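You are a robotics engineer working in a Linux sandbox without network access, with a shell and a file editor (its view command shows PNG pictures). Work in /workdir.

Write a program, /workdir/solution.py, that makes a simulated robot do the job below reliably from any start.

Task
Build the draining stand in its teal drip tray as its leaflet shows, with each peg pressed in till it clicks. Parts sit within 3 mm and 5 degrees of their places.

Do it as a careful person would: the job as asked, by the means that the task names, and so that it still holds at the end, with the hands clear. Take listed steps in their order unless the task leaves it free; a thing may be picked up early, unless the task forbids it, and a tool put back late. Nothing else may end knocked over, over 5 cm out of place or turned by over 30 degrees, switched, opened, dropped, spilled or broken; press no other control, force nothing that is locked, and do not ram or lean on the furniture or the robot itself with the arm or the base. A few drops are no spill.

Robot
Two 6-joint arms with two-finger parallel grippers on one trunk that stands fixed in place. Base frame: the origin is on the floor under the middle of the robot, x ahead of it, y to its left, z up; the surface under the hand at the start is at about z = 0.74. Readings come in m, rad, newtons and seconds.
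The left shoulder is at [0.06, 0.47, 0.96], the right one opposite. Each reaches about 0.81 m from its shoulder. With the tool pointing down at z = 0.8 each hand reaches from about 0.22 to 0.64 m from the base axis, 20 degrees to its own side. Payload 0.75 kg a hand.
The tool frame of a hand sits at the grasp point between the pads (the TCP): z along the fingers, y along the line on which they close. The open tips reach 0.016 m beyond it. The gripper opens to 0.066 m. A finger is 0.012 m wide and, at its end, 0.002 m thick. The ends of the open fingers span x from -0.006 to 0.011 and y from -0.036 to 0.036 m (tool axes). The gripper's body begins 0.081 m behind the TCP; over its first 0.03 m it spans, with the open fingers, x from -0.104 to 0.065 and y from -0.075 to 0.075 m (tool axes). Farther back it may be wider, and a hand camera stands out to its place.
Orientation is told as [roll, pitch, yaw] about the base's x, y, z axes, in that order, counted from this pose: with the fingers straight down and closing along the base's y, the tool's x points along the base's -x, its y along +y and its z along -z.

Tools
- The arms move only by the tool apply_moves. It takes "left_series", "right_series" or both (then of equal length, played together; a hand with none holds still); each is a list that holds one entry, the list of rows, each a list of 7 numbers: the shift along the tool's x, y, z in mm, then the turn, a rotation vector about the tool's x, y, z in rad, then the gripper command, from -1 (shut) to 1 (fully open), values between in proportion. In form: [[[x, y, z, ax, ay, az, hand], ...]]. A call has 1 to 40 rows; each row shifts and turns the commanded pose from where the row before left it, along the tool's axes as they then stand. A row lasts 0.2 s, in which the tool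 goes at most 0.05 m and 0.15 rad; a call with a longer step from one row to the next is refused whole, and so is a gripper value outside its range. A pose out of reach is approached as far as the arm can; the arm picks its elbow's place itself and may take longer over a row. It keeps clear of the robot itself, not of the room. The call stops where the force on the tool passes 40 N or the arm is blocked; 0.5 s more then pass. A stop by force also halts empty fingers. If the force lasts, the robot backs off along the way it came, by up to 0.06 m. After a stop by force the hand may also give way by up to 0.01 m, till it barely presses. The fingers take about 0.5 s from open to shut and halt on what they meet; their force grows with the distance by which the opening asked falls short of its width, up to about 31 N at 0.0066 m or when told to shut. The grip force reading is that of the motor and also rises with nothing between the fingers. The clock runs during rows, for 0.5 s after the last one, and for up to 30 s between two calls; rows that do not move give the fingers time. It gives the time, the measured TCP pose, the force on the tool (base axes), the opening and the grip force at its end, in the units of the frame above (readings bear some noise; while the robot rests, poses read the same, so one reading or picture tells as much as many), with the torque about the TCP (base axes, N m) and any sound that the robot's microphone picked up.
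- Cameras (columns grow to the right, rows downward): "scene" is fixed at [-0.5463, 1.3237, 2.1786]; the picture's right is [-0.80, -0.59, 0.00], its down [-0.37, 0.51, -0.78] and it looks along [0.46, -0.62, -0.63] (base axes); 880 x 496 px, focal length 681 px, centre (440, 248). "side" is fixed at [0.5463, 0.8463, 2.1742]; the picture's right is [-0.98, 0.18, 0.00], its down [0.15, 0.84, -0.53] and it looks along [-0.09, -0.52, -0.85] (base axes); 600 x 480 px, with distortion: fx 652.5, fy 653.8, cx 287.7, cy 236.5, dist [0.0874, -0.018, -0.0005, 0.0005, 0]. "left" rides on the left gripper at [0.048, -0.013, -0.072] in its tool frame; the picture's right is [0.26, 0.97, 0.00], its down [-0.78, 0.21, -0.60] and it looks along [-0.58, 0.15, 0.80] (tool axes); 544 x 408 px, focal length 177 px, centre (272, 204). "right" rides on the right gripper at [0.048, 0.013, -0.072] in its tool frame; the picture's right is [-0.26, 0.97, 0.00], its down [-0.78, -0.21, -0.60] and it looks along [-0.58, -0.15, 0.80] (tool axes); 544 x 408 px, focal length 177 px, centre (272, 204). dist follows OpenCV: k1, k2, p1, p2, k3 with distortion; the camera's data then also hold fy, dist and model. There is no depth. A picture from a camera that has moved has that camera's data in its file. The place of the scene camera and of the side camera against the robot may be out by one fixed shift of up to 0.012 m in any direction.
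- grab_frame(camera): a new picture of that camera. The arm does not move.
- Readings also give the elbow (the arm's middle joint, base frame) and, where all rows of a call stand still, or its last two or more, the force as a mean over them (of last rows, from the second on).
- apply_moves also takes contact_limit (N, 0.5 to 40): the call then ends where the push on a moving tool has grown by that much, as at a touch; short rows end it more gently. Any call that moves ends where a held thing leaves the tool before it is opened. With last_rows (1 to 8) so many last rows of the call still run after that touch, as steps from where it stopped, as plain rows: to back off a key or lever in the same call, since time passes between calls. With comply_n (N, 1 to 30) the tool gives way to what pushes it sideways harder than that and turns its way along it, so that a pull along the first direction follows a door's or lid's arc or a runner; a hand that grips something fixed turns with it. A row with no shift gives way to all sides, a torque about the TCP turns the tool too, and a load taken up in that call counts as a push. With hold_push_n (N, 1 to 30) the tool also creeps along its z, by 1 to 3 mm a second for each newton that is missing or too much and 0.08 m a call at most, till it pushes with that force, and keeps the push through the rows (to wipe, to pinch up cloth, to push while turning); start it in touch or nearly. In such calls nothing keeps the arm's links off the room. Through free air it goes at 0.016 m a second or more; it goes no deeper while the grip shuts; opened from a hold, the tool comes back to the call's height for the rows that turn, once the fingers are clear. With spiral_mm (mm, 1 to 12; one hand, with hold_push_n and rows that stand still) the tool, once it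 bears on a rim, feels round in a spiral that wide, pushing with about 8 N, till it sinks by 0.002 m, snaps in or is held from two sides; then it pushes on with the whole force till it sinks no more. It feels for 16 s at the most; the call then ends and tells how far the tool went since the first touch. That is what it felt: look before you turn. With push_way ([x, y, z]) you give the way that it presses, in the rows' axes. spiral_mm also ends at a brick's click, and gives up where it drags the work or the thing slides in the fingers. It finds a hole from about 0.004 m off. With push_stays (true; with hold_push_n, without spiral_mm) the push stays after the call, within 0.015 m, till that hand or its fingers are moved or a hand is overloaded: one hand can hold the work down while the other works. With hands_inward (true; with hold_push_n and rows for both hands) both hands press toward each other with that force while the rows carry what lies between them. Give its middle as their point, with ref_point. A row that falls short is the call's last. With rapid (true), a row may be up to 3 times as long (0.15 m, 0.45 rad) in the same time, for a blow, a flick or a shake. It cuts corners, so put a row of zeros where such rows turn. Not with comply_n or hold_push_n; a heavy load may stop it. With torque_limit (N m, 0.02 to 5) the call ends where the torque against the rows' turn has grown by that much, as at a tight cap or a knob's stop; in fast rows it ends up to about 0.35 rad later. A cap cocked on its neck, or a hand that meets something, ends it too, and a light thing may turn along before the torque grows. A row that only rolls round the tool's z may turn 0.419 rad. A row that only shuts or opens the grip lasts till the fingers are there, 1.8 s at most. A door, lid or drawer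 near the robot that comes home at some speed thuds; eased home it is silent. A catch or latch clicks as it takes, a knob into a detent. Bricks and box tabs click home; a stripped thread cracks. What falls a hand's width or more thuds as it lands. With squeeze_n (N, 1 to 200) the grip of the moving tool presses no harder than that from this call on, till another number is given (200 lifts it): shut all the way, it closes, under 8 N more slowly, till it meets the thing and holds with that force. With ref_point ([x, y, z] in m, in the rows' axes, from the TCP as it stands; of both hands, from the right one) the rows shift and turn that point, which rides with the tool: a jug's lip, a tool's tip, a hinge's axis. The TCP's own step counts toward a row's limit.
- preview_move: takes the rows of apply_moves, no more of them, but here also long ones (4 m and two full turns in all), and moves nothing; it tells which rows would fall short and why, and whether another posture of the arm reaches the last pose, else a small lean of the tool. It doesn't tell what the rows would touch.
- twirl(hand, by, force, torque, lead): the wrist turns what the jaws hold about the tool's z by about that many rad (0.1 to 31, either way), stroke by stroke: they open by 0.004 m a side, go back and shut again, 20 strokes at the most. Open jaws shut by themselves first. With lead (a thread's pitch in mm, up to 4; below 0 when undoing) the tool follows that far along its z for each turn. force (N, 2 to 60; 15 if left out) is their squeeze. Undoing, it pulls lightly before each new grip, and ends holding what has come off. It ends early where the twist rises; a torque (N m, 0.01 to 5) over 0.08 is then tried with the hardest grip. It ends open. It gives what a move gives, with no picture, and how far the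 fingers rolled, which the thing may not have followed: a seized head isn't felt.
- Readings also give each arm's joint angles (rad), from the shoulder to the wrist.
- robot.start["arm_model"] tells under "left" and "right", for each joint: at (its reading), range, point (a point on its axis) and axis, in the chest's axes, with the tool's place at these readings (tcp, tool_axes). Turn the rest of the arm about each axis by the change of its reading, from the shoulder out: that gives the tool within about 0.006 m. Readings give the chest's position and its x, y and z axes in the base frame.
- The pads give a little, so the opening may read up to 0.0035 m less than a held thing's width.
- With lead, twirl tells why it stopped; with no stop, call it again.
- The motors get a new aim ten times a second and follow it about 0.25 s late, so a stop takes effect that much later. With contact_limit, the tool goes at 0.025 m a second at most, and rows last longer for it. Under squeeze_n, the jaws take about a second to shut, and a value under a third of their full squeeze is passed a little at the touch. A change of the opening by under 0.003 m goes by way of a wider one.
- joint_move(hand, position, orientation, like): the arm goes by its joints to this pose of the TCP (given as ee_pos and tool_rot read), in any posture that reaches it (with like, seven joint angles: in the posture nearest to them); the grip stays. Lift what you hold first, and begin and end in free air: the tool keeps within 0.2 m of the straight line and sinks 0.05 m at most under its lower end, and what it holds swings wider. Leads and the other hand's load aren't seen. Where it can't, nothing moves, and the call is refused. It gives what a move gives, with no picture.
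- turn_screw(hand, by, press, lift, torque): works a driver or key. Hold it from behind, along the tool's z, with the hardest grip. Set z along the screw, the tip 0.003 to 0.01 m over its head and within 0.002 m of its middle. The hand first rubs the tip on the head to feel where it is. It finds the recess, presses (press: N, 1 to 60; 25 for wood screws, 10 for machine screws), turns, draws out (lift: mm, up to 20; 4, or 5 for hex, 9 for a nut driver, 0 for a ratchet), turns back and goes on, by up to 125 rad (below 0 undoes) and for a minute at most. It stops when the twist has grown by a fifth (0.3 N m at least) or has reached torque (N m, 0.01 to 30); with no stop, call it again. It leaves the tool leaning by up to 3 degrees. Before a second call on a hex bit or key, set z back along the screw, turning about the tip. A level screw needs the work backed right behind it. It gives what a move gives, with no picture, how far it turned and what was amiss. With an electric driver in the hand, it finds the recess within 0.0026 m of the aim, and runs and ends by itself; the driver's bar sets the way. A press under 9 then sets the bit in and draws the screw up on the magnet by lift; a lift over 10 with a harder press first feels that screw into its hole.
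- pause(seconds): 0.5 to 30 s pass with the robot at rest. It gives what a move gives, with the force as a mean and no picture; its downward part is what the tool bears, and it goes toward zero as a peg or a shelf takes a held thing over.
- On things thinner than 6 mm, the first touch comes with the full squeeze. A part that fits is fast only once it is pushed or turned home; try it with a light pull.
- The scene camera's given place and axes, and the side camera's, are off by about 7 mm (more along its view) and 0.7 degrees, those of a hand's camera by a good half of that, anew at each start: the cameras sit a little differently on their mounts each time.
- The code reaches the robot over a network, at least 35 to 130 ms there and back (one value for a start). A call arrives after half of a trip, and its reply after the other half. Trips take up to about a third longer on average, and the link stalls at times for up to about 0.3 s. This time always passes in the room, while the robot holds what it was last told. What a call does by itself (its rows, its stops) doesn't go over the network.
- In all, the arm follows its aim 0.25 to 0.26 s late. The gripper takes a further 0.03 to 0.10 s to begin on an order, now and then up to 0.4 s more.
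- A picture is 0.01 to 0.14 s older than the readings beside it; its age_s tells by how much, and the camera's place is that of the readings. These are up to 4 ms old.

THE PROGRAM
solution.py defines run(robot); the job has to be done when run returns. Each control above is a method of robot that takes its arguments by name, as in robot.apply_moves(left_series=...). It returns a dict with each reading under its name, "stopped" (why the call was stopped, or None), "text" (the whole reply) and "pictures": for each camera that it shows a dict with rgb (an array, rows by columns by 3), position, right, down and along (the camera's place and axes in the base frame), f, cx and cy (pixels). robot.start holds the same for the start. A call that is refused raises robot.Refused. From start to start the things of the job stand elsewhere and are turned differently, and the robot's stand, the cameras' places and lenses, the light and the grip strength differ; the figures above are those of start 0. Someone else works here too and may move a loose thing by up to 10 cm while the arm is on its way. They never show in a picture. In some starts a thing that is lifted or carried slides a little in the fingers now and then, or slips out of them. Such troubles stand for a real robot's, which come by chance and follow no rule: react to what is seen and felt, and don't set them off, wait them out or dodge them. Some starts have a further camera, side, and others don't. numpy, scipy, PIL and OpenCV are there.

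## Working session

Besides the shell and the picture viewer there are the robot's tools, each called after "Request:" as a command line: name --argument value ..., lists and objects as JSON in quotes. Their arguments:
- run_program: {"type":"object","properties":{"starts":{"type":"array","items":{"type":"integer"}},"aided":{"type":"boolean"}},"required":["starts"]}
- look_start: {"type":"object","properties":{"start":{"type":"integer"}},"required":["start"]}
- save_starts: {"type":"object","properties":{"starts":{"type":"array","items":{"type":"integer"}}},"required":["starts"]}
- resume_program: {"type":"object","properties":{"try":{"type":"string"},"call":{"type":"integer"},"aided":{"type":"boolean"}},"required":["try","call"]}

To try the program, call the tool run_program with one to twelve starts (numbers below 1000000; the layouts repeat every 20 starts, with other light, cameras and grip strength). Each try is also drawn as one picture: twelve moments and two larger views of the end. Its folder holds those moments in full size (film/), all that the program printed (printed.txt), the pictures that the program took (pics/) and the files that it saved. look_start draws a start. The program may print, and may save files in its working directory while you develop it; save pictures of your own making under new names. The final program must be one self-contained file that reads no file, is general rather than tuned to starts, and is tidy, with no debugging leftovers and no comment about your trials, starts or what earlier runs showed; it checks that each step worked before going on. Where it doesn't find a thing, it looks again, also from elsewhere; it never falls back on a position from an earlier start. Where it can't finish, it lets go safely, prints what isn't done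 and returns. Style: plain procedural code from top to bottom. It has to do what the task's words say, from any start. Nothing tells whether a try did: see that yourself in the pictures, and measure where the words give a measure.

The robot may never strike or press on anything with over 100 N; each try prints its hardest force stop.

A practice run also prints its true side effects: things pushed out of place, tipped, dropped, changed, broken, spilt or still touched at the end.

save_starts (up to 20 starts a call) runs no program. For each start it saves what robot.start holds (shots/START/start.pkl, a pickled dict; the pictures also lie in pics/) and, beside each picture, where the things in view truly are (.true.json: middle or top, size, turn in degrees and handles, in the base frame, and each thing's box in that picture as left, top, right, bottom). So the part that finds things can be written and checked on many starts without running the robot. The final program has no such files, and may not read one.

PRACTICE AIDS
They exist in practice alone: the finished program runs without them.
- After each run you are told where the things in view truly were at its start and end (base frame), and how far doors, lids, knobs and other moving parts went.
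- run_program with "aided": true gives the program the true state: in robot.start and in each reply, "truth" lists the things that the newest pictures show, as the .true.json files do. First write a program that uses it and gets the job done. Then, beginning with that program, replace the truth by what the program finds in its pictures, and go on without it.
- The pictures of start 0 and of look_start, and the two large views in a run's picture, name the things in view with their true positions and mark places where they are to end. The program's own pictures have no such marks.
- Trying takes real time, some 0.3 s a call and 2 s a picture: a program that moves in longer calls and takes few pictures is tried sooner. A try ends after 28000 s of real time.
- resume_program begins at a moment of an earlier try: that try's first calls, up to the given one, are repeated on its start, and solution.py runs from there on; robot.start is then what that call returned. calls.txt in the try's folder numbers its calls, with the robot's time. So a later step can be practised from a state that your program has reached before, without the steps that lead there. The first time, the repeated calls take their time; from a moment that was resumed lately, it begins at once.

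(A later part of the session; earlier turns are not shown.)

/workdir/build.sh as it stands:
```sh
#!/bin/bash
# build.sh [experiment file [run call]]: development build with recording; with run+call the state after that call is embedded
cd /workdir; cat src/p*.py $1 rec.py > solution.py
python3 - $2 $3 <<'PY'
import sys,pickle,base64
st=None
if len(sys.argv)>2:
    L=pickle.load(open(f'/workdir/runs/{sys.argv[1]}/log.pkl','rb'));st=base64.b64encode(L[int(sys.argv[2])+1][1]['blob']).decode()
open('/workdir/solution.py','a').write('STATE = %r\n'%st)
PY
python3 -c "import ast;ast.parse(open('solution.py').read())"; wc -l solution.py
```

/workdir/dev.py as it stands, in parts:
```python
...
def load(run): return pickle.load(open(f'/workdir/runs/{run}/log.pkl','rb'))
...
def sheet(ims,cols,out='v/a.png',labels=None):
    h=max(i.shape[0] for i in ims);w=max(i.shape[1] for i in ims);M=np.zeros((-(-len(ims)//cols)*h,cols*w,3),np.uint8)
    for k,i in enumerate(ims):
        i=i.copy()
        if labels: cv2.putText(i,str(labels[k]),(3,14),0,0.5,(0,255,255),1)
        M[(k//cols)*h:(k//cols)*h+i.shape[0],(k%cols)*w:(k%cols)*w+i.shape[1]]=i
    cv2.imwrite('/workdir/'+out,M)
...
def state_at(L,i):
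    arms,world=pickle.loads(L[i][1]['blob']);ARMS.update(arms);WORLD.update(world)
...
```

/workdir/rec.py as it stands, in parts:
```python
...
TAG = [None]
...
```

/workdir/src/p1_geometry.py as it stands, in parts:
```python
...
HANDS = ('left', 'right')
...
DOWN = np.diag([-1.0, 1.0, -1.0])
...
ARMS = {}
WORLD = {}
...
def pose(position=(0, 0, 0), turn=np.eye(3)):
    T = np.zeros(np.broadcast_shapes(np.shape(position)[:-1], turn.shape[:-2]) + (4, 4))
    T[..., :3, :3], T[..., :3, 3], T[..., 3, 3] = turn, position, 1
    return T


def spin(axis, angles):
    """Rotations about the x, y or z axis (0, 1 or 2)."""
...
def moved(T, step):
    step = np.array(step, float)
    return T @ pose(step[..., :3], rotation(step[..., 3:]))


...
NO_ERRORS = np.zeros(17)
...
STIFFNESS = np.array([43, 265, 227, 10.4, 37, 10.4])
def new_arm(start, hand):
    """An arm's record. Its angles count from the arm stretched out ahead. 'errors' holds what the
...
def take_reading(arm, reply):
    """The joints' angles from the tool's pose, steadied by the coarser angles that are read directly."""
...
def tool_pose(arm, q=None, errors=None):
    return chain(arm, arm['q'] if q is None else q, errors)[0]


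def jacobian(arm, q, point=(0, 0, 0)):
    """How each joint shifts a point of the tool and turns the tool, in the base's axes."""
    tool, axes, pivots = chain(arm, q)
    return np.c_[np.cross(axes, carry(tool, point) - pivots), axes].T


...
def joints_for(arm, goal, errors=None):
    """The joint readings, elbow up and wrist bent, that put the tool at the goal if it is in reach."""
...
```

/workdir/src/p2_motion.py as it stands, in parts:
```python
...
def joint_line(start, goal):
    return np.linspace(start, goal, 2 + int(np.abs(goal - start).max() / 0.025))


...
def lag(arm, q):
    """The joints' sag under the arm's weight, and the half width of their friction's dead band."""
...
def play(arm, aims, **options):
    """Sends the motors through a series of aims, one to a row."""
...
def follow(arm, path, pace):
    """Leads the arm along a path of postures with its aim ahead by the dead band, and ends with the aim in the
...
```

```bash
cd /workdir; cat src/p7_grips.py src/p8_handling.py src/p9_job.py src/p9z_tmp.py; cat dev.py sh.py
```

```text
# ---------------------------------------------------------------- choosing grips

PAD = np.array([0.0025, 0, 0.008])
SPARE = 0.012
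RISE = 0.05
GRIP = np.dtype([('pose', float, (4, 4)), ('width', float), ('cost', float)])


def tip_reach(lean):
    """How far the fingertips reach below the middle of the pads when the hand leans."""
    return 0.008 * np.cos(lean) + 0.0065 * abs(np.sin(lean))


def bar_grips(length, height, notches, holes, **_):
    offsets = np.arange(-0.08, 0.081, 0.02) if holes else (-0.081, -0.031, 0.031, 0.081)
    for face in range(4):
        half, width = (WIDTH / 2, height) if face % 2 else (height / 2, WIDTH)
        tips = 0.020 if holes and face % 2 == 0 else 0.016
        for offset in offsets:
            for lean in np.radians(np.arange(-40, 41, 10)):
                at_pads = pose((offset, 0, half - tips + tip_reach(lean)), spin(1, lean) @ DOWN)
                yield pose(turn=spin(0, face * np.pi / 2)) @ at_pads, width, (offset / 0.09) ** 2 + (lean / 0.9) ** 2


def peg_grips(length):
    for depth in np.arange(0.012, length - TENON - 0.008, 0.012):
        for lean in np.radians([0, 10, 20, 30, 45, 60, 90, -10, -20, -30, -45, -60, -90]):
            aside = np.sign(lean) * (tip_reach(np.pi / 2 - abs(lean)) - 0.0045) * (abs(lean) > 0.7)
            at_pads = pose((aside, 0, length - depth), spin(1, lean) @ DOWN)
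            yield at_pads, 2 * PEG_RADIUS, ((depth - 0.030) / 0.04) ** 2 + (lean / 0.8) ** 2


def all_grips(kind):
    """The ways to hold a part: the tool's pose in the part's axes, the width gripped and a cost."""
    grips = np.array(list(bar_grips(**BARS[kind]) if kind in BARS else peg_grips(PEGS[kind])), GRIP)
    grips['pose'] = grips['pose'] @ pose(-PAD)
    gaps = box_gaps(dict(kind=kind, pose=np.eye(4)), carry(grips['pose'], PALM[:, :3])) - PALM[:, 3]
    return grips[gaps.min(1) > 0.006]


GRIPS = {kind: all_grips(kind) for kind in (*BARS, *PEGS)}


def like_turns(kind, count=24):
    """The turns that leave a part looking the same."""
    return pose(turn=spin(2, np.linspace(0, 2 * np.pi, count if kind in PEGS else 2, endpoint=False)))


def rate_rest(arm, thing, grips, others):
    """For each grip on a thing at rest, the cost and the tool's pose, in the best of the like turns."""
    tools = thing['pose'] @ like_turns(thing['kind'])[:, None] @ grips['pose']
    q = joints_for(arm, tools)
    ease = np.minimum(room(q), room(joints_for(arm, shifted(tools, RISE * UP))) + 0.03)
    gaps = np.zeros(ease.shape)
    for width in set(grips['width']):
        test = (ease > 0.02) & (grips['width'] == width) & (tools[..., 2, 2] < -0.4)
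        if test.any():
            gaps[test] = np.min([room_gaps(shifted(tools[test], rise * UP), hand_balls(width + SPARE), others)
                                 for rise in (0, RISE / 3, RISE)], 0)
    costs = grips['cost'] + np.exp(-np.abs(ease) / 0.1) + 0.1 * q[..., 3] ** 2 + 2 * np.exp(-np.abs(gaps) / 0.003)
    costs[gaps < 0.0005] = np.inf
    best = costs.argmin(0), np.arange(len(grips))
    return costs[best], tools[best]


def meeting_poses(kind):
    """Poses of a part in the free air between the two shoulders."""
    chance = np.random.default_rng(0)
    middles = chance.uniform((0.30, -0.08, 0.92), (0.44, 0.08, 1.0), (4000, 3))
    turns = Rotation.from_quat(chance.normal(size=(4000, 4))).as_matrix()
    poses = pose(middles, turns) @ pose(-np.mean(SHAPES[kind]['bounds'], 0))
    poses = poses[np.abs(turns[:, 2, 0]) < (0.4 if kind in BARS else 1)][:1200]
    return poses[room_gaps(poses, load_balls(kind, np.eye(4)), WORLD['things']) >= AMPLE]


def rate_handover(giver, kind, given, taken):
    """For each pair of grips, the cost of a handover, the part's pose for it and the taker's grip on it."""
    meetings = meeting_poses(kind)
    taken = (like_turns(kind, 4)[:, None] @ taken['pose']).reshape(-1, 4, 4), len(taken)
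    eases = []
    for arm, grips in ((giver, given['pose']), (partner(giver), taken[0])):
        tools = meetings @ grips[:, None]
        q = joints_for(arm, tools)
        ease = np.minimum(np.minimum(room(q), 0.35), 0.5 * (-0.3 - tools[..., 2, 2])) - 0.04 * q[..., 3] ** 2
        eases.append(ease.astype(np.float32))
    balls = hand_balls(0.034, FINGER_BALLS)
    centres = carry(taken[0], balls[:, :3])
    costs, where = [], []
    for grip, ease in zip(given['pose'], eases[0]):
        both = np.minimum(ease, eases[1])
        gaps = ball_gaps(centres, balls[:, 3], carry(grip, balls[:, :3]), balls[:, 3])
        cost = 1 + np.exp(-np.abs(both.max(1)) / 0.1) + 2 * np.exp(-np.abs(gaps) / 0.015)
        costs.append(np.where((both.max(1) > 0.05) & (gaps > 0.008), cost, np.inf))
        where.append(both.argmax(1))
    costs, where = np.array(costs), np.array(where)
    best = costs.reshape(len(given), -1, taken[1]).argmin(1) * taken[1] + np.arange(taken[1])
    return np.take_along_axis(costs, best, 1), meetings[np.take_along_axis(where, best, 1)], taken[0][best]


def cheapest(costs, count):
    order = np.argsort(costs)[:count]
    return order[np.isfinite(costs[order])]


def rate_onward(arm, part, grips, target, handovers):
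    """For each grip, the least cost of bringing the part to the target, and the handover to begin with, if any."""
    costs = rate_rest(arm, dict(part, pose=target), grips, things_but(part))[0]
    firsts = [None] * len(grips)
    if handovers and len(grips):
        next_grips = GRIPS[part['kind']]
        onward = rate_onward(partner(arm), part, next_grips, target, handovers - 1)[0]
        best = cheapest(onward, 40)
        if len(best):
            ways, meetings, taken = rate_handover(arm, part['kind'], grips, next_grips[best])
            ways += onward[best]
            for i, j in enumerate(ways.argmin(1)):
                if ways[i, j] < costs[i]:
                    costs[i], firsts[i] = ways[i, j], (meetings[i, j], taken[i, j], next_grips['width'][best[j]])
    return costs, firsts


def plan_pick(parts, targets):
    """The cheapest pick, as cost, part, target's number, arm, the tool's pose and the width gripped; or None."""
    for handovers in range(3):
        plans = []
        for part in parts:
            grips = GRIPS[part['kind']]
            for arm in ARMS.values():
                costs, tools = rate_rest(arm, part, grips, things_but(part))
                best = cheapest(costs, 40)
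                for number, target in targets.items() if len(best) else ():
                    total = costs[best] + rate_onward(arm, part, grips[best], target, handovers)[0]
                    i = best[total.argmin()]
                    plans.append((total.min(), part, number, arm, tools[i], grips['width'][i]))
        plan = min(plans, key=lambda plan: plan[0], default=(np.inf,))
        if plan[0] < (2.0, np.inf, np.inf)[handovers]:
            return plan
    return None


# ---------------------------------------------------------------- watching parts

IN_HAND = (0.002, 0.0007, 0.002, 0.004, 0.03, 0.006)
SLIDES = np.vstack([np.zeros(6)] + [side * np.diag((0.004, 0, 0.004, 0, 0.07, 0))[::2] for side in (1, -1)])
ON_TABLE = (0.006, 0.006, 0.002, 0.004, 0.004, 0.03)


def placed():
    return [thing for thing in WORLD['things'] if 'seat' in thing]


def set_tray(T):
    WORLD['tray']['pose'] = flat_pose(*T[:2, 3], TABLE, heading(T))
    for part in placed():
        part['pose'] = WORLD['tray']['pose'] @ part['seat']


def see_stand(view):
    """The tray's pose as this picture shows it together with the bars in it."""
    bars = [part for part in placed() if part['kind'] in BARS]
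    found = fit(WORLD['tray'], [view], ON_TABLE, (6, 4, 2, 2), WORLD['things'], bars)
    note('stand', round(found['met'], 2), found['marks'], difference(WORLD['tray']['pose'], found['pose']) * 1000)
    if found['met'] < 0.45 or found['marks'] < 12:
        raise Trouble('the tray is not where it was')
    set_tray(found['pose'])
    return found['pose']


def see_part(part, view):
    """Measures anew where a part rests."""
    spread = STANDING if part.get('sunk') else spread_about(pose(inverse(part['pose'])[:3] @ np.r_[middle(part), 1]),
                                                            spread_of(part, (0.005, 0.005, 0.002, 0.004, 0.006, 0.02)))
    found = fit(part, [view], spread, (6, 4, 2, 2), WORLD['things'])
    note('part', round(found['met'], 2), found['marks'], difference(part['pose'], found['pose']) * 1000)
    if found['met'] < 0.5 or found['marks'] < 12:
        raise Trouble('the %s is not where it was' % part['kind'])
    part['pose'] = found['pose']


def see_load(arm, view):
    """Measures how the held part sits in the fingers, where it may have slid or swung."""
    load, tool = arm['load'], tool_pose(arm, view['q'])
    pads = tool @ pose(PAD)
    fits = []
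    for step in SLIDES:
        guess = dict(load, pose=moved(pads, step) @ pose(-PAD) @ arm['hold'])
        spread = spread_about(inverse(guess['pose']) @ pads, IN_HAND)
        fits.append(fit(guess, [view], spread, (4, 2, 2), things_but(load)))
    found = max(fits, key=lambda each: each['met'] + 0.04 * (each is fits[0]))
    hold = inverse(tool) @ found['pose']
    note('load', [round(f['met'], 2) for f in fits], found['marks'], difference(arm['hold'], hold) * 1000)
    if found['met'] < 0.4:
        raise Trouble('the %s is not seen in the hand' % load['kind'])
    arm['hold'], load['pose'] = hold, found['pose']


# ---------------------------------------------------------------- picking and handing over

def squared(part, hold):
    """The hold once the pads have drawn the part to their middle and lie flat on it."""
    if part['kind'] in PEGS:
        across = unit(np.cross(hold[:3, 2], np.cross((0, 1, 0), hold[:3, 2])))
    else:
        across = max(hold[:3, :3].T, key=lambda axis: abs(axis[1]))
    hold = pose(PAD, rotation(np.cross(across, (0, np.sign(across[1]), 0)))) @ pose(-PAD) @ hold
    return shifted(hold, (0, -hold[1, 3], 0))


def close_on(arm, part, width):
    set_grip(arm, 0)
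    note('closed', arm['opening'] * 1000, 'of', width * 1000)
    if not width - 0.006 < arm['opening'] < width + 0.003:
        set_grip(arm, width + SPARE)
        raise Trouble('the fingers missed the ' + part['kind'])
    arm.update(load=part, hold=squared(part, inverse(tool_pose(arm)) @ part['pose']), width=width)


def let_go(arm):
    arm['load'] = None
    set_grip(arm, arm['width'] + 0.008)


def close_in(arm, part, grip, way, distances):
    """Brings the open fingers round a part in stages, looking at it before each."""
    for distance in distances:
        see_part(part, look(arm))
        goal = shifted(part['pose'] @ grip, distance * way)
        glide(arm, goal)
        note('miss', difference(goal, tool_pose(arm)) * 1000)


def pick(arm, part, tool, width):
    grip = inverse(part['pose']) @ tool
    park(partner(arm))
    set_grip(arm, width + SPARE)
    travel(arm, joints_for(arm, shifted(tool, RISE * UP)))
    close_in(arm, part, grip, UP, (0.026, 0))
    see_part(part, look(arm))
    close_on(arm, part, width)
    part.pop('sunk', None)
    glide(arm, shifted(tool_pose(arm), RISE * UP))
    see_load(arm, look(arm))


def hand_over(giver, meeting, grip, width):
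    taker, part = partner(giver), giver['load']
    set_grip(taker, width + SPARE)
    travel(giver, joints_for(giver, meeting @ inverse(giver['hold'])))
    see_load(giver, look(giver))
    back = -(part['pose'] @ grip)[:3, 2]
    travel(taker, joints_for(taker, shifted(part['pose'] @ grip, RISE * back)))
    close_in(taker, part, grip, back, (0.026, 0))
    see_part(part, look(taker))
    giver['hold'] = inverse(tool_pose(giver)) @ part['pose']
    close_on(taker, part, width)
    let_go(giver)
    glide(giver, moved(tool_pose(giver), (0, 0, -RISE, 0, 0, 0)))
    park(giver)
    see_load(taker, look(taker))


def bring(arm, target):
    """Carries the held part to a place over the target, by way of the other hand if need be."""
    part = arm['load']
    for handovers in (1, 2, 1, 0):
        grip = np.array([(inverse(arm['hold']), arm['width'], 0)], GRIP)
        costs, firsts = rate_onward(arm, part, grip, target, handovers)
        if np.isfinite(costs[0]) and firsts[0]:
            hand_over(arm, *firsts[0])
            arm = partner(arm)
        elif np.isfinite(costs[0]):
            tool = rate_rest(arm, dict(part, pose=target), grip, things_but(part))[1][0]
            travel(arm, joints_for(arm, shifted(tool, RISE * UP)))
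            return arm
    raise Trouble('the %s cannot be brought to its place' % part['kind'])


# ---------------------------------------------------------------- the job

RAIL_MIDDLE = TRAY_FLOOR + 0.026
SLOTS = ([('bearer', flat_pose(x, 0, TRAY_FLOOR + 0.014, np.pi / 2)) for x in POCKETS]
         + [(kind, pose((0, y, RAIL_MIDDLE))) for kind, y in zip(('plate rail', 'plate rail', 'cup rail'), LANES)]
         + [(peg, pose((x, LANES[lane], RAIL_MIDDLE + 0.013 - TENON)))
            for peg, rail, lane in (('long peg', 'cup rail', 2), ('short peg', 'plate rail', 1), ('short peg', 'plate rail', 0))
            for x in BARS[rail]['holes'][::-1]])


def get_ready(robot):
    WORLD.update(robot=robot, chance=np.random.default_rng(1), things=[])
    ARMS.update({hand: new_arm(robot.start, hand) for hand in HANDS})
    tray = spot_tray([make_view(picture) for picture in robot.start['pictures'].values()])
    far = corners(tray)[:, 0].max()
    WORLD.update(tray=tray, things=[tray, dict(kind='unseen back', pose=pose((far + 0.04, 0, TABLE), spin(1, 0.3))),
                                    dict(kind='unseen side', pose=pose((0, 0, TABLE)))])
    views = calibrate(tray)
    if tray['pose'][:3, 1] @ (tray['pose'][:3, 3] - ARMS['right']['shoulder']) < 0:
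        tray['pose'] = tray['pose'] @ pose(turn=spin(2, np.pi))
    views += survey(ARMS['right'], table_points((0.24, 0.68), (-0.48, -0.05)), 6, 0.9)
    park(ARMS['right'])
    views += survey(ARMS['left'], table_points((0.22, 0.70), (-0.1, 0.58)), 10)
    leaflet = find_leaflet(views)
    pegs = find_standing_pegs(views, [kind for kind, _ in SLOTS if kind in PEGS], [])
    bars = find_lying(views, [kind for kind, _ in SLOTS if kind in BARS], [leaflet])
    feet = np.array([peg['pose'][:2, 3] for peg in pegs])
    along = np.linalg.svd(feet - feet.mean(0))[2][0]
    holder = dict(kind='holder', pose=flat_pose(*feet.mean(0), TABLE, np.arctan2(along[1], along[0])))
    WORLD['things'] = [tray, leaflet, holder, *bars, *pegs]


def nearest_like(part, target):
    ways = target @ like_turns(part['kind'], 360)
    return ways[np.argmax(np.einsum('kij,ij->k', ways[:, :3, :3], part['pose'][:3, :3]))]


def place(arm, number):
    part, seat = arm['load'], SLOTS[number][1]
    for rise in (0.03, 0.018, 0.012, 0.004, -0.002):
        view = look(arm)
        see_load(arm, view)
        target = nearest_like(part, see_stand(view) @ seat)
        note('OFF', difference(target, part['pose']) * 1000, 'F', arm['force'])
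        goal = shifted(target, rise * UP) @ inverse(arm['hold'])
        glide(arm, goal)
        note('miss', difference(goal, tool_pose(arm)) * 1000)
    view = look(arm)
    see_load(arm, view)
    target = nearest_like(part, see_stand(view) @ seat)
    note('OFF', difference(target, part['pose']) * 1000, 'F', arm['force'])
    let_go(arm)
    part.update(seat=inverse(WORLD['tray']['pose']) @ target, slot=number)
    glide(arm, shifted(tool_pose(arm), RISE * UP))
    view = look(arm)
    see_stand(view)
    see_part(part, view)


def step():
    free = [n for n in range(len(SLOTS)) if n not in [p['slot'] for p in placed()]]
    kind = SLOTS[free[0]][0]
    targets = {n: WORLD['tray']['pose'] @ SLOTS[n][1] for n in (free if kind in BARS else free[:1]) if SLOTS[n][0] == kind}
    cost, part, number, arm, tool, width = plan_pick([t for t in WORLD['things'] if t['kind'] == kind and 'seat' not in t], targets)
    note('PLAN', kind, number, arm['hand'], cost)
    pick(arm, part, tool, width)
    arm = bring(arm, targets[number])
    place(arm, number)


# offline helpers
import pickle,glob,sys,time
import numpy as np,cv2
np.set_printoptions(linewidth=200,suppress=True,precision=2)
for _f in sorted(glob.glob('/workdir/src/p*.py')): exec(compile(open(_f).read(),_f,'exec'))
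def load(run): return pickle.load(open(f'/workdir/runs/{run}/log.pkl','rb'))
def draw(view,things,others=(),sc=2,rot=True,reach=3,crop=None):
    im=np.clip(view['image']*200,0,255).astype(np.uint8)[...,::-1].copy()
    im[(view['free']<=0),2]+=40
    im=cv2.resize(im,None,fx=sc,fy=sc,interpolation=cv2.INTER_CUBIC)
    for t in things:
        P,S=edge_marks(t,view,[o for o in others if o is not t])
        if not len(P): continue
        px,n=edge_pixels(t,view,P)
        f,sh=find_edges(view,S,px,n,reach)
        for p,a,b in zip(px,f,sh):
            c=(0,255,0) if abs(a)<0.9 and b>0.012 else (0,0,255)
            cv2.circle(im,tuple(int(x) for x in np.round(((p+0.5)*sc-0.5)*16)),int(16*max(0.6,sc*0.35)),c,-1,cv2.LINE_AA,4)
    if crop: im=im[int(crop[1]*sc):int(crop[3]*sc),int(crop[0]*sc):int(crop[2]*sc)]
    return im[::-1,::-1].copy() if rot else im
def sheet(ims,cols,out='v/a.png',labels=None):
    h=max(i.shape[0] for i in ims);w=max(i.shape[1] for i in ims);M=np.zeros((-(-len(ims)//cols)*h,cols*w,3),np.uint8)
    for k,i in enumerate(ims):
        i=i.copy()
        if labels: cv2.putText(i,str(labels[k]),(3,14),0,0.5,(0,255,255),1)
        M[(k//cols)*h:(k//cols)*h+i.shape[0],(k%cols)*w:(k%cols)*w+i.shape[1]]=i
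    cv2.imwrite('/workdir/'+out,M)
def views_of(L):
    for h in HANDS: ARMS[h]=new_arm(L[0][2],h)
    V=[]
    for i,(n,k,r) in enumerate(L):
        if n=='grab_frame':
            c=k['camera'];V.append(make_view(r['pictures'][c],ARMS.get(c)));V[-1]['call']=i;V[-1]['tag']=k.get('tag')
        elif 'left_ee_pos' in r:
            for h in HANDS: take_reading(ARMS[h],r)
    return V
import json
def replay(L,first=0,last=None):
    """views of a recorded run, placed with the last errors of the run"""
    for h in HANDS: ARMS[h]=new_arm(L[0][2],h);ARMS[h]['errors']=[l for l in L if l[0]=='apply_moves'][-1][1]['state'][h]['errors']
    V=[]
    for i,(n,k,r) in enumerate(L[:last]):
        if n=='grab_frame':
            if i<first: continue
            c=k['camera'];V.append(make_view(r['pictures'][c],ARMS.get(c)));V[-1].update(call=i,tag=k.get('tag'),state=k['state'])
        elif 'left_ee_pos' in r:
            for h in HANDS: take_reading(ARMS[h],r)
    return V
def truth(s):
    th={}
    for f in glob.glob(f'/workdir/shots/{s%20}/pics/*.true.json'):
        for t in json.load(open(f))['things']: th[(t['name'],tuple(t['centre']))]=t
    return list(th.values())
SURVEYS=['008_start0','008_start1','008_start2']+['010_start%d'%s for s in (24,29,31,32,33,34,35)]
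def note(*a): print(*a)

def state_at(L,i):
    arms,world=pickle.loads(L[i][1]['blob']);ARMS.update(arms);WORLD.update(world)
def view_at(L,i):
    state_at(L,i);c=L[i][1]['camera'];return make_view(L[i][2]['pictures'][c],ARMS.get(c))
def shown(L,i,sc=2,crop=None,after=True):
    v=view_at(L,i)
    if after: state_at(L,i+1)
    th=WORLD['things']
    return draw(v,[t for t in th if t['kind'] in ('tray',*BARS,*PEGS)],th,sc,crop=crop)
from dev import *
# sh.py RUN cols scale calls... [:x0,y0,x1,y1]
L=load(sys.argv[1]);crop=None;cs=[]
for a in sys.argv[4:]:
    if a[0]==':': crop=list(map(int,a[1:].split(',')))
    else: cs.append(int(a))
sheet([shown(L,c,float(sys.argv[3]),crop) for c in cs],int(sys.argv[2]),labels=cs)
```

View /workdir/start0/pics/000_scene.png

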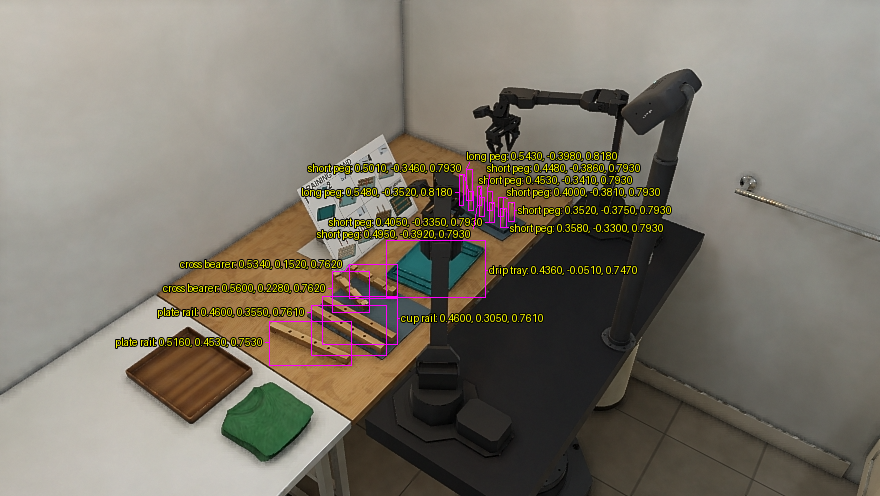

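```bash
cd /workdir; ls runs; cat > t17.py <<'E'
from dev import *
np.set_printoptions(formatter={'float': lambda x: '%6.1f' % x})
L=load(sys.argv[1]);h=sys.argv[2]
print(L[2][2]['text'])
state_at(L,1);arm=ARMS[h]
T=tool_pose(arm,arm['aim'],NO_ERRORS)
q0=None
for i,(n,k,r) in enumerate(L):
    if n!='apply_moves' or h+'_series' not in k: continue
    for row in k[h+'_series'][0]:
        T=moved(T,np.r_[np.array(row[:3])/1000,row[3:6]])
    aim=joints_for(arm,T,NO_ERRORS)
    take_reading(arm,r)
    if q0 is None: q0=arm['q'].copy()
    e=arm['errors'];arm['errors']=NO_ERRORS
    J=jacobian(arm,arm['q']);arm['errors']=e
    tau=J.T@np.r_[r[h+'_force'],r[h+'_ft_torque']]
    print(i,len(k[h+'_series'][0]),'q',(arm['q']-q0)*1000,'lag',(aim-arm['q'])*1000,'tau/K',-tau/STIFFNESS*1000, r['time_s'])
E
python3 t17.py 017_start0 left
```

```text
002_start0
003_start3
004_start13
004_start25
004_start3
005_start103
005_start108
005_start112
006_start103
007_start25
008_start0
008_start1
008_start2
009_start5
010_start24
010_start29
010_start31
010_start32
010_start33
010_start34
010_start35
011_start0
012_start0
013_start0
014_start0
015_start0
016_start0
017_start0
time_s: 342.9
left_ee_pos: [0.3729, -0.0248, 0.8261]
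left_tool_rot: [-0.01, 0.143, 1.653]
left_force: [-0.6, 1.5, -2.8]
left_ft_torque: [-0.02, -0.08, 0.06]
left_grip_width: 0.0196
left_grasp_force: 31.3
left_joint angles: [0.986, 0.887, 0.0, 0.953, 0.065, 1.171, 2.618]
left_elbow: [0.2098, 0.2423, 1.1055]
right_ee_pos: [0.2887, -0.439, 1.0188]
right_tool_rot: [0.013, 0.009, 0.052]
right_force: [1.5, 0.3, 0.2]
right_ft_torque: [-0.05, 0.01, 0.03]
right_grip_width: 0.0282
right_grasp_force: 0.1
right_joint angles: [0.122, -0.41, 0.0, 2.115, 0.014, 1.445, 0.066]
right_elbow: [-0.0055, -0.475, 1.2576]
left joints allow a turn about the tool's z of: [5.585, -0.349]
chest position: [0.0, -0.0, 0.9599]
chest axes: [[1.0, 0.0, 0.0], [0.0, 1.0, 0.0], [0.0, 0.0, 1.0]]
1 13 q [   0.0    0.0    0.0    0.0    0.0    0.0] lag [   3.3  -73.1 -113.5    8.4  141.7  -15.8] tau/K [  -6.6   -6.2   -5.1   -8.9  -10.5    0.4] 340.6
2 9 q [  -2.0   26.4    7.5    5.1  -32.5    3.6] lag [   4.9  -86.2  -91.2    5.8  127.8  -14.3] tau/K [  -5.4   -6.8   -5.6  -13.0   -8.6    4.7] 342.9
3 10 q [   1.5   28.9   22.4    0.7  -56.4    6.8] lag [   2.6  -90.8  -80.0    7.8  125.1  -13.4] tau/K [   1.3   -1.1    1.7    7.3   11.8    0.5] 345.5
4 8 q [   0.9   34.6   12.4    3.6  -61.3    7.9] lag [   2.0  -90.8  -69.8    5.4  124.9  -13.2] tau/K [ -13.9   -1.5    4.9  -10.2   33.9   -1.2] 347.7
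5 9 q [  -3.5   41.0    9.1    4.4  -52.0    9.1] lag [   4.8  -89.9  -74.8    3.4  122.3  -11.7] tau/K [  14.5   -0.6    3.7   24.0   20.9    2.9] 350.1
6 9 q [   0.3   47.3   20.2   -1.9  -62.7   14.9] lag [   2.1  -92.2  -78.9    8.0  121.3  -15.7] tau/K [   6.1   -4.8   -6.4    5.5  -22.6   -0.8] 352.5
7 11 q [  -0.7    8.5  -15.4    4.1   -0.4   -2.6] lag [   2.4  -77.4 -109.7    5.7  144.5   -7.3] tau/K [  -4.6    3.2   12.7   -4.2   61.9    5.3] 355.3
8 9 q [  -0.5   15.1   18.8   -1.0  -37.3   14.2] lag [   1.2  -79.0  -98.0    9.5  133.9  -15.5] tau/K [  -0.7   -2.5   -0.9   -1.3    2.0    4.8] 357.6
9 11 q [  -0.6   29.5   24.1    4.6  -58.7   10.3] lag [   1.9  -86.6  -88.3    5.7  132.8  -13.4] tau/K [  -1.2   -1.4    1.9    3.5   13.4    0.5] 360.4
10 8 q [  -0.5   32.3   30.1   -1.2  -58.6    9.6] lag [   2.5  -89.7  -84.2    8.9  124.4   -9.4] tau/K [   2.8   -6.2  -10.1   -2.4  -37.4    3.7] 362.7
11 8 q [   1.5   39.2   17.7    1.8  -62.3   12.7] lag [   0.9  -93.9  -78.4    7.3  127.4  -11.2] tau/K [ -10.9   -2.9    2.7  -11.9   25.9   -2.8] 365.1
12 8 q [  -2.4   37.7   30.3    4.5  -79.0   12.3] lag [   4.2  -92.2  -80.1    4.1  133.9  -10.1] tau/K [   1.2   -2.0    5.0    9.3   35.5    3.2] 367.2
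13 10 q [   1.2    3.8  -11.7    3.1   14.3    5.1] lag [   0.1  -72.0 -121.1    5.7  140.6  -13.2] tau/K [   5.0   -8.1  -11.6   -1.8  -41.9   -4.9] 369.8
14 9 q [  -2.6   22.6    0.1    1.1  -35.5    7.5] lag [   1.6  -81.4  -92.1    7.0  131.9  -14.1] tau/K [   3.2   -4.5   -3.1   -6.0   -2.5   -1.4] 372.2
15 12 q [  -2.6   35.9   11.3    3.6  -47.0    1.4] lag [   2.0  -88.4  -82.7    4.7  123.4  -10.7] tau/K [   6.9   -4.5   -4.8    3.5  -14.0   -3.3] 375.1
16 8 q [  -0.7   35.4   28.1    1.1  -74.8    6.3] lag [   2.4  -89.4  -87.1    6.8  137.3  -15.8] tau/K [  -7.1   -1.2    4.2   -3.1   27.9    2.3] 377.3
17 8 q [  -0.2   27.3   31.9    0.9  -66.1    1.5] lag [   2.2  -85.9  -87.0    7.0  133.6  -11.7] tau/K [ -10.4   -1.4    3.8  -17.0   24.0   -0.0] 379.5
18 9 q [  -0.6   37.5   31.6    1.7  -73.1    1.5] lag [   2.6  -91.2  -79.5    7.1  130.0  -10.7] tau/K [ -10.4   -4.8   -2.7  -12.7    0.5   -0.6] 382.0
19 11 q [  -5.4    5.5   -8.9    3.3   12.2   -2.6] lag [   3.7  -77.1 -112.7    8.0  136.1  -13.8] tau/K [  -4.9  -11.0  -12.4  -18.8  -34.5    5.5] 384.7
20 8 q [  -5.4   15.2   24.4    8.0  -53.9   -5.7] lag [   4.9  -88.3  -89.2    4.1  136.2  -10.0] tau/K [   5.3   -0.2    8.3   13.6   45.6    1.1] 386.9
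21 10 q [  -2.1   17.6   33.6    2.2  -53.3   -0.9] lag [   1.9  -83.9  -86.4   10.0  124.4  -16.6] tau/K [   8.5   -6.3  -11.9    5.4  -46.3   -5.3] 389.5
22 10 q [  -4.6   35.3   26.1    4.5  -62.7   -4.0] lag [   1.2  -91.5  -79.6    9.2  122.5  -18.0] tau/K [   1.3   -9.9  -13.9   -6.6  -45.9   -2.0] 392.1
23 7 q [  -4.6   34.1   23.8    3.5  -73.4   -4.3] lag [   2.2  -91.8  -77.3    9.5  132.5  -15.5] tau/K [  10.5    0.3    6.0   12.8   33.8    2.5] 394.1
24 9 q [  -4.5   42.3   30.9    5.1  -66.1   -1.5] lag [   2.2  -97.7  -75.0    7.6  120.0  -16.8] tau/K [  -7.5   -7.6   -8.6  -10.7  -22.5    1.8] 396.4
```

```bash
cd /workdir; cat > t17.py <<'E'
from dev import *
np.set_printoptions(formatter={'float': lambda x: '%6.1f' % x})
L=load(sys.argv[1]);h=sys.argv[2]
state_at(L,1);arm=ARMS[h]
T=tool_pose(arm,arm['aim'],NO_ERRORS)
q0=None;X=[];Y=[]
for i,(n,k,r) in enumerate(L):
    if n!='apply_moves' or h+'_series' not in k: continue
    for row in k[h+'_series'][0] if i>1 else []:
        T=moved(T,np.r_[np.array(row[:3])/1000,row[3:6]])
    aim=joints_for(arm,T,NO_ERRORS)
    take_reading(arm,r)
    if q0 is None: q0=arm['q'].copy()
    e=arm['errors'];arm['errors']=NO_ERRORS
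    J=jacobian(arm,arm['q']);arm['errors']=e
    lg=aim-arm['q']-lag(arm,arm['q'])[0]
    print(i,len(k[h+'_series'][0]),'aim',(aim-q0)*1000,'q',(arm['q']-q0)*1000,'lag',lg*1000,'F',np.array(r[h+'_force']),np.array(r[h+'_ft_torque'])*100)
    X.append(lg);Y.append(np.r_[r[h+'_force'],r[h+'_ft_torque']])
X=np.c_[X,np.ones(len(X))];Y=np.array(Y)
C=np.linalg.lstsq(X,Y,rcond=None)[0]
print(C.T);print((Y-X@C).std(0)*10,Y.std(0)*10)
print(np.linalg.pinv(J[:3].T)*STIFFNESS)
print(np.linalg.inv(J.T)*STIFFNESS)
E
python3 t17.py 017_start0 left
```

```text
1 13 aim [  -1.3  -21.9  -19.8    4.1    4.0    1.9] q [   0.0    0.0    0.0    0.0    0.0    0.0] lag [  -1.3    1.5   -9.6    4.1    4.0    1.9] F [  -0.1    1.1   -2.4] [   9.0   11.0   -1.0]
2 9 aim [  -1.6    0.6   -7.0    6.5  -34.6    6.2] q [  -2.0   26.4    7.5    5.1  -32.5    3.6] lag [   0.4   -2.2   -4.3    1.3   -2.1    2.7] F [  -0.6    1.5   -2.8] [  -2.0   -8.0    6.0]
3 10 aim [  -0.5    2.7   11.5    3.7  -57.9   10.7] q [   1.5   28.9   22.4    0.7  -56.4    6.8] lag [  -2.0   -2.6   -0.8    3.0   -1.5    3.9] F [   1.5   -2.5   -1.0] [   6.0   11.0   -1.0]
4 8 aim [  -1.6    9.8    9.1    4.3  -61.7   11.8] q [   0.9   34.6   12.4    3.6  -61.3    7.9] lag [  -2.6   -1.1    6.7    0.7   -0.4    3.9] F [   4.3   -4.8   -2.3] [  -9.0    3.0   -2.0]
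5 9 aim [  -3.3   17.4    0.1    3.1  -54.4   14.7] q [  -3.5   41.0    9.1    4.4  -52.0    9.1] lag [   0.2    0.0    1.0   -1.3   -2.5    5.5] F [   1.6   -4.6   -1.2] [   9.0    9.0    2.0]
6 9 aim [  -2.2   23.7    2.8    1.3  -64.2   16.5] q [   0.3   47.3   20.2   -1.9  -62.7   14.9] lag [  -2.5    0.0   -7.4    3.2   -1.5    1.6] F [  -2.2    2.7   -1.1] [   8.0    9.0   -2.0]
7 11 aim [  -3.0  -19.0  -29.1    5.5    5.5    7.7] q [  -0.7    8.5  -15.4    4.1   -0.4   -2.6] lag [  -2.2   -3.9   -3.5    1.4    5.9   10.3] F [   6.8  -10.3   -0.8] [  16.0    0.0    6.0]
8 9 aim [  -3.9   -3.8   -1.9    3.9  -33.6   16.1] q [  -0.5   15.1   18.8   -1.0  -37.3   14.2] lag [  -3.4    4.6  -10.6    4.9    3.7    1.9] F [   0.4   -0.7   -1.2] [   6.0    1.0    5.0]
9 11 aim [  -3.3    7.6    4.9    5.7  -52.4   13.9] q [  -0.6   29.5   24.1    4.6  -58.7   10.3] lag [  -2.7    1.6   -9.2    1.1    6.4    3.6] F [   1.9   -2.8   -1.2] [   9.0   12.0   -1.0]
10 8 aim [  -2.6    8.9   11.9    3.0  -59.3   17.4] q [  -0.5   32.3   30.1   -1.2  -58.6    9.6] lag [  -2.1    0.1   -8.2    4.2   -0.7    7.8] F [  -3.8    5.5   -1.1] [   4.0    0.0    4.0]
11 8 aim [  -2.2   11.1    6.1    4.4  -60.3   18.6] q [   1.5   39.2   17.7    1.8  -62.3   12.7] lag [  -3.7   -4.5   -1.5    2.6    2.0    5.9] F [   3.3   -3.6   -2.6] [  -8.0   -1.0   -3.0]
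12 8 aim [  -2.8   13.3   13.4    3.7  -68.9   19.3] q [  -2.4   37.7   30.3    4.5  -79.0   12.3] lag [  -0.4   -0.8   -6.8   -0.8   10.1    7.0] F [   3.5   -5.8   -2.7] [  -7.0    1.0    3.0]
13 10 aim [  -3.3  -19.8  -34.2    4.6   15.2    9.6] q [   1.2    3.8  -11.7    3.1   14.3    5.1] lag [  -4.5   -0.1  -12.3    1.5    0.9    4.5] F [  -4.0    5.8   -2.1] [   7.0    7.0   -6.0]
14 9 aim [  -5.5    0.1  -12.7    3.5  -34.6   10.9] q [  -2.6   22.6    0.1    1.1  -35.5    7.5] lag [  -3.0    1.1   -2.6    2.3    0.9    3.4] F [  -0.4    0.2   -2.0] [   1.0   -9.0    0.0]
15 12 aim [  -5.2   11.8   -2.0    3.5  -50.1    8.0] q [  -2.6   35.9   11.3    3.6  -47.0    1.4] lag [  -2.6   -0.5   -3.3   -0.0   -3.1    6.6] F [  -1.4    1.4   -1.4] [   8.0    5.0   -4.0]
16 8 aim [  -2.9   12.2    6.9    3.1  -62.5    7.7] q [  -0.7   35.4   28.1    1.1  -74.8    6.3] lag [  -2.2    0.5  -11.1    2.0   12.3    1.4] F [   3.3   -4.3   -1.9] [  -3.0    2.0    2.0]
17 8 aim [  -2.6    7.3   11.7    3.2  -58.0    7.1] q [  -0.2   27.3   31.9    0.9  -66.1    1.5] lag [  -2.4    3.6  -10.1    2.2    8.2    5.6] F [   3.5   -4.1   -1.7] [  14.0    2.0    0.0]
18 9 aim [  -2.6   14.6   14.4    4.1  -66.5    7.9] q [  -0.6   37.5   31.6    1.7  -73.1    1.5] lag [  -2.0    0.8   -7.2    2.4    6.6    6.3] F [   0.8    0.2   -2.3] [  -4.0    2.0   -1.0]
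19 11 aim [  -6.2  -21.8  -25.5    7.1    9.5    0.9] q [  -5.4    5.5   -8.9    3.3   12.2   -2.6] lag [  -0.8   -3.8   -6.3    3.8   -2.7    3.5] F [  -3.1    5.4   -3.8] [   1.0   -9.0    7.0]
20 8 aim [  -5.0  -12.5   12.1    7.4  -47.9    1.4] q [  -5.4   15.2   24.4    8.0  -53.9   -5.7] lag [   0.4   -4.2   -2.2   -0.6    6.0    7.1] F [   4.7   -8.2   -2.0] [   8.0    9.0    0.0]
21 10 aim [  -4.7   -1.9   17.0    7.6  -56.0   -0.7] q [  -2.1   17.6   33.6    2.2  -53.3   -0.9] lag [  -2.7    4.0   -6.5    5.4   -2.7    0.2] F [  -5.1    7.1   -0.9] [  -7.0    2.0   -6.0]
22 10 aim [  -7.9   10.5   11.9    9.1  -65.1   -5.5] q [  -4.6   35.3   26.1    4.5  -62.7   -4.0] lag [  -3.3   -1.2   -4.2    4.6   -2.4   -1.5] F [  -4.6    7.2   -2.5] [  -6.0   -2.0   -2.0]
23 7 aim [  -6.9    8.6   12.6    8.3  -66.1   -3.1] q [  -4.6   34.1   23.8    3.5  -73.4   -4.3] lag [  -2.4   -1.9   -1.2    4.8    7.3    1.2] F [   2.6   -5.7   -1.5] [  -3.0   -9.0    4.0]
24 9 aim [  -6.9   13.1   18.0    8.1  -69.5   -1.6] q [  -4.5   42.3   30.9    5.1  -66.1   -1.5] lag [  -2.4   -5.6   -2.9    3.0   -3.4   -0.2] F [  -1.9    4.0   -2.5] [ -10.0   -2.0    2.0]
[[   1.7  -42.9  402.7 -165.3  558.2  198.1    0.9]
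 [-192.0  -26.1 -629.3  304.9 -815.4 -311.5   -2.1]
 [-100.5  149.8   45.0   53.9   -4.8   95.7   -2.3]
 [   5.2    6.4   -6.0   -2.5   -3.2   13.7   -0.0]
 [  -4.7    6.1   -2.7  -17.7   -1.7   -0.5    0.0]
 [  17.6   -3.4   -0.3   10.0    1.8    2.7   -0.0]]
[  12.2   18.5    6.2    0.6    0.6    0.3] [  31.8   48.3    7.4    0.8    0.6    0.4]
[[  55.9  187.3 -278.1    4.0  -53.7   -0.0]
 [  37.4 -302.0  441.8    3.1   84.6    0.0]
 [   0.5 -501.2   55.9   -0.1   39.6    0.0]]
[[  64.4  644.6 -1078.1   -1.4   89.0   14.6]
 [  42.3 -980.0 1639.1   -2.5 -127.8   13.3]
 [   0.0 -373.4 -169.6    0.7   79.6   -1.6]
 [  -8.4  183.7 -328.9    7.0   57.9   -5.2]
 [  12.7  126.1 -214.0   -9.6   38.8    5.4]
 [  -1.9  -13.8   23.1    1.5   -4.2  -11.3]]
```

```bash
cd /workdir; cat > e6.py <<'E'


def run(robot):
    WORLD.update(robot=robot, chance=np.random.default_rng(1), things=[])
    ARMS.update({hand: new_arm(robot.start, hand) for hand in HANDS})
    arm = ARMS['right']
    q0 = joints_for(arm, pose((0.42, -0.12, 0.93), spin(2, 0.3) @ DOWN))
    follow(arm, joint_line(arm['q'], q0), 0.03)
    for j in (4, 2, 1, 3):
        for wig in (0, 1):
            for way in (1, -1):
                for k in range(24):
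                    aim = arm['aim'].copy(); aim[j] += way * 0.001
                    TAG[0] = (j, wig, way)
                    w = np.eye(6)[5] * 0.05 * wig
                    play(arm, np.array([aim + w, aim, aim, aim, aim]))
E
./build.sh e6.py
```

```text
1502 solution.py
```

Request:
run_program --starts '[0]'

```text
start 0: the program ran to its end; ended at 608 s after 385 calls; force stops 0; side effects: none; picture: runs/018_start0/film.png
truly, at the start (base frame, m): drip tray middle [0.436, -0.051, 0.747], turned -86.0 degrees; cross bearer middle [0.56, 0.228, 0.762], turned -18.0 degrees; cross bearer middle [0.534, 0.152, 0.762], turned 177.0 degrees; plate rail middle [0.46, 0.355, 0.761], turned 0.0 degrees; plate rail middle [0.516, 0.453, 0.753], turned 7.0 degrees; cup rail middle [0.46, 0.305, 0.761], turned 0.0 degrees; short peg middle [0.358, -0.33, 0.793], turned -97.0 degrees; short peg middle [0.352, -0.375, 0.793], turned -97.0 degrees; short peg middle [0.405, -0.335, 0.793], turned -97.0 degrees; short peg middle [0.4, -0.381, 0.793], turned -97.0 degrees; short peg middle [0.453, -0.341, 0.793], turned -97.0 degrees; short peg middle [0.448, -0.386, 0.793], turned -97.0 degrees; short peg middle [0.501, -0.346, 0.793], turned -97.0 degrees; short peg middle [0.495, -0.392, 0.793], turned -97.0 degrees; long peg middle [0.548, -0.352, 0.818], turned -97.0 degrees; long peg middle [0.543, -0.398, 0.818], turned -97.0 degrees
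truly, at the end (base frame, m): drip tray middle [0.436, -0.051, 0.747], turned -86.0 degrees; cross bearer middle [0.56, 0.228, 0.762], turned -18.0 degrees; cross bearer middle [0.534, 0.152, 0.762], turned 177.0 degrees; plate rail middle [0.46, 0.355, 0.761], turned 0.0 degrees; plate rail middle [0.516, 0.453, 0.753], turned 7.0 degrees; cup rail middle [0.46, 0.305, 0.761], turned 0.0 degrees; short peg middle [0.358, -0.33, 0.793], turned -97.0 degrees; short peg middle [0.352, -0.375, 0.793], turned -97.0 degrees; short peg middle [0.405, -0.335, 0.793], turned -97.0 degrees; short peg middle [0.4, -0.381, 0.793], turned -97.0 degrees; short peg middle [0.453, -0.341, 0.793], turned -97.0 degrees; short peg middle [0.448, -0.386, 0.793], turned -97.0 degrees; short peg middle [0.501, -0.346, 0.793], turned -97.0 degrees; short peg middle [0.495, -0.392, 0.793], turned -97.0 degrees; long peg middle [0.548, -0.352, 0.818], turned -97.0 degrees; long peg middle [0.543, -0.398, 0.818], turned -97.0 degrees
cpu 2 calls 387 pictures 0
```

```bash
cd /workdir; cat > plot.py <<'E'
import numpy as np,cv2
def plot(series,w=900,h=170,title=''):
    im=np.full((h,w,3),255,np.uint8);cols=[(0,0,0),(0,0,255),(0,160,0),(255,0,0),(200,0,200),(0,160,200)]
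    lo=min(np.min(s) for s in series);hi=max(np.max(s) for s in series)+1e-9
    if lo<0<hi: y=int(h-8-(0-lo)/(hi-lo)*(h-24));cv2.line(im,(0,y),(w,y),(200,200,200))
    for s,c in zip(series,cols):
        p=np.c_[np.linspace(40,w-5,len(s)),h-8-(np.array(s)-lo)/(hi-lo)*(h-24)]
        cv2.polylines(im,[np.round(p*16).astype(np.int32)],False,c,1,cv2.LINE_AA,4)
    cv2.putText(im,'%.1f  %s'%(hi,title),(2,12),0,0.42,(0,0,0));cv2.putText(im,'%.1f'%lo,(2,h-3),0,0.42,(0,0,0))
    cv2.rectangle(im,(0,0),(w-1,h-1),(150,150,150));return im
E
cat > t18.py <<'E'
from dev import *
from plot import plot
L=load(sys.argv[1]);h='right'
state_at(L,1);arm=ARMS[h];R=[]
for i,(n,k,r) in enumerate(L):
    if n!='apply_moves' or k['tag'] is None: continue
    state_at(L,i);arm=ARMS[h];take_reading(arm,r)
    R.append(np.r_[k['tag'],arm['aim'],arm['q'],r[h+'_force'],r[h+'_ft_torque']])
R=np.array(R);ims=[]
for j in (4,2,1,3):
    S=R[R[:,0]==j];aim=(S[:,3:9]-S[0,3:9])*1000;q=(S[:,9:15]-S[0,9:15])*1000
    ims+=[plot([aim[:,j],q[:,j]],700,title='J%d aim,q'%(j+1)),plot([q[:,m] if m!=j else 0*q[:,m] for m in range(6)],700,title='others k r g b m y')]
    ims+=[plot(list(S[:,15:18].T),700,title='F'),plot(list(S[:,18:21].T*100),700,title='torque cNm')]
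sheet(ims,2)
E
python3 t18.py 018_start0
```

```text
(no output)
```

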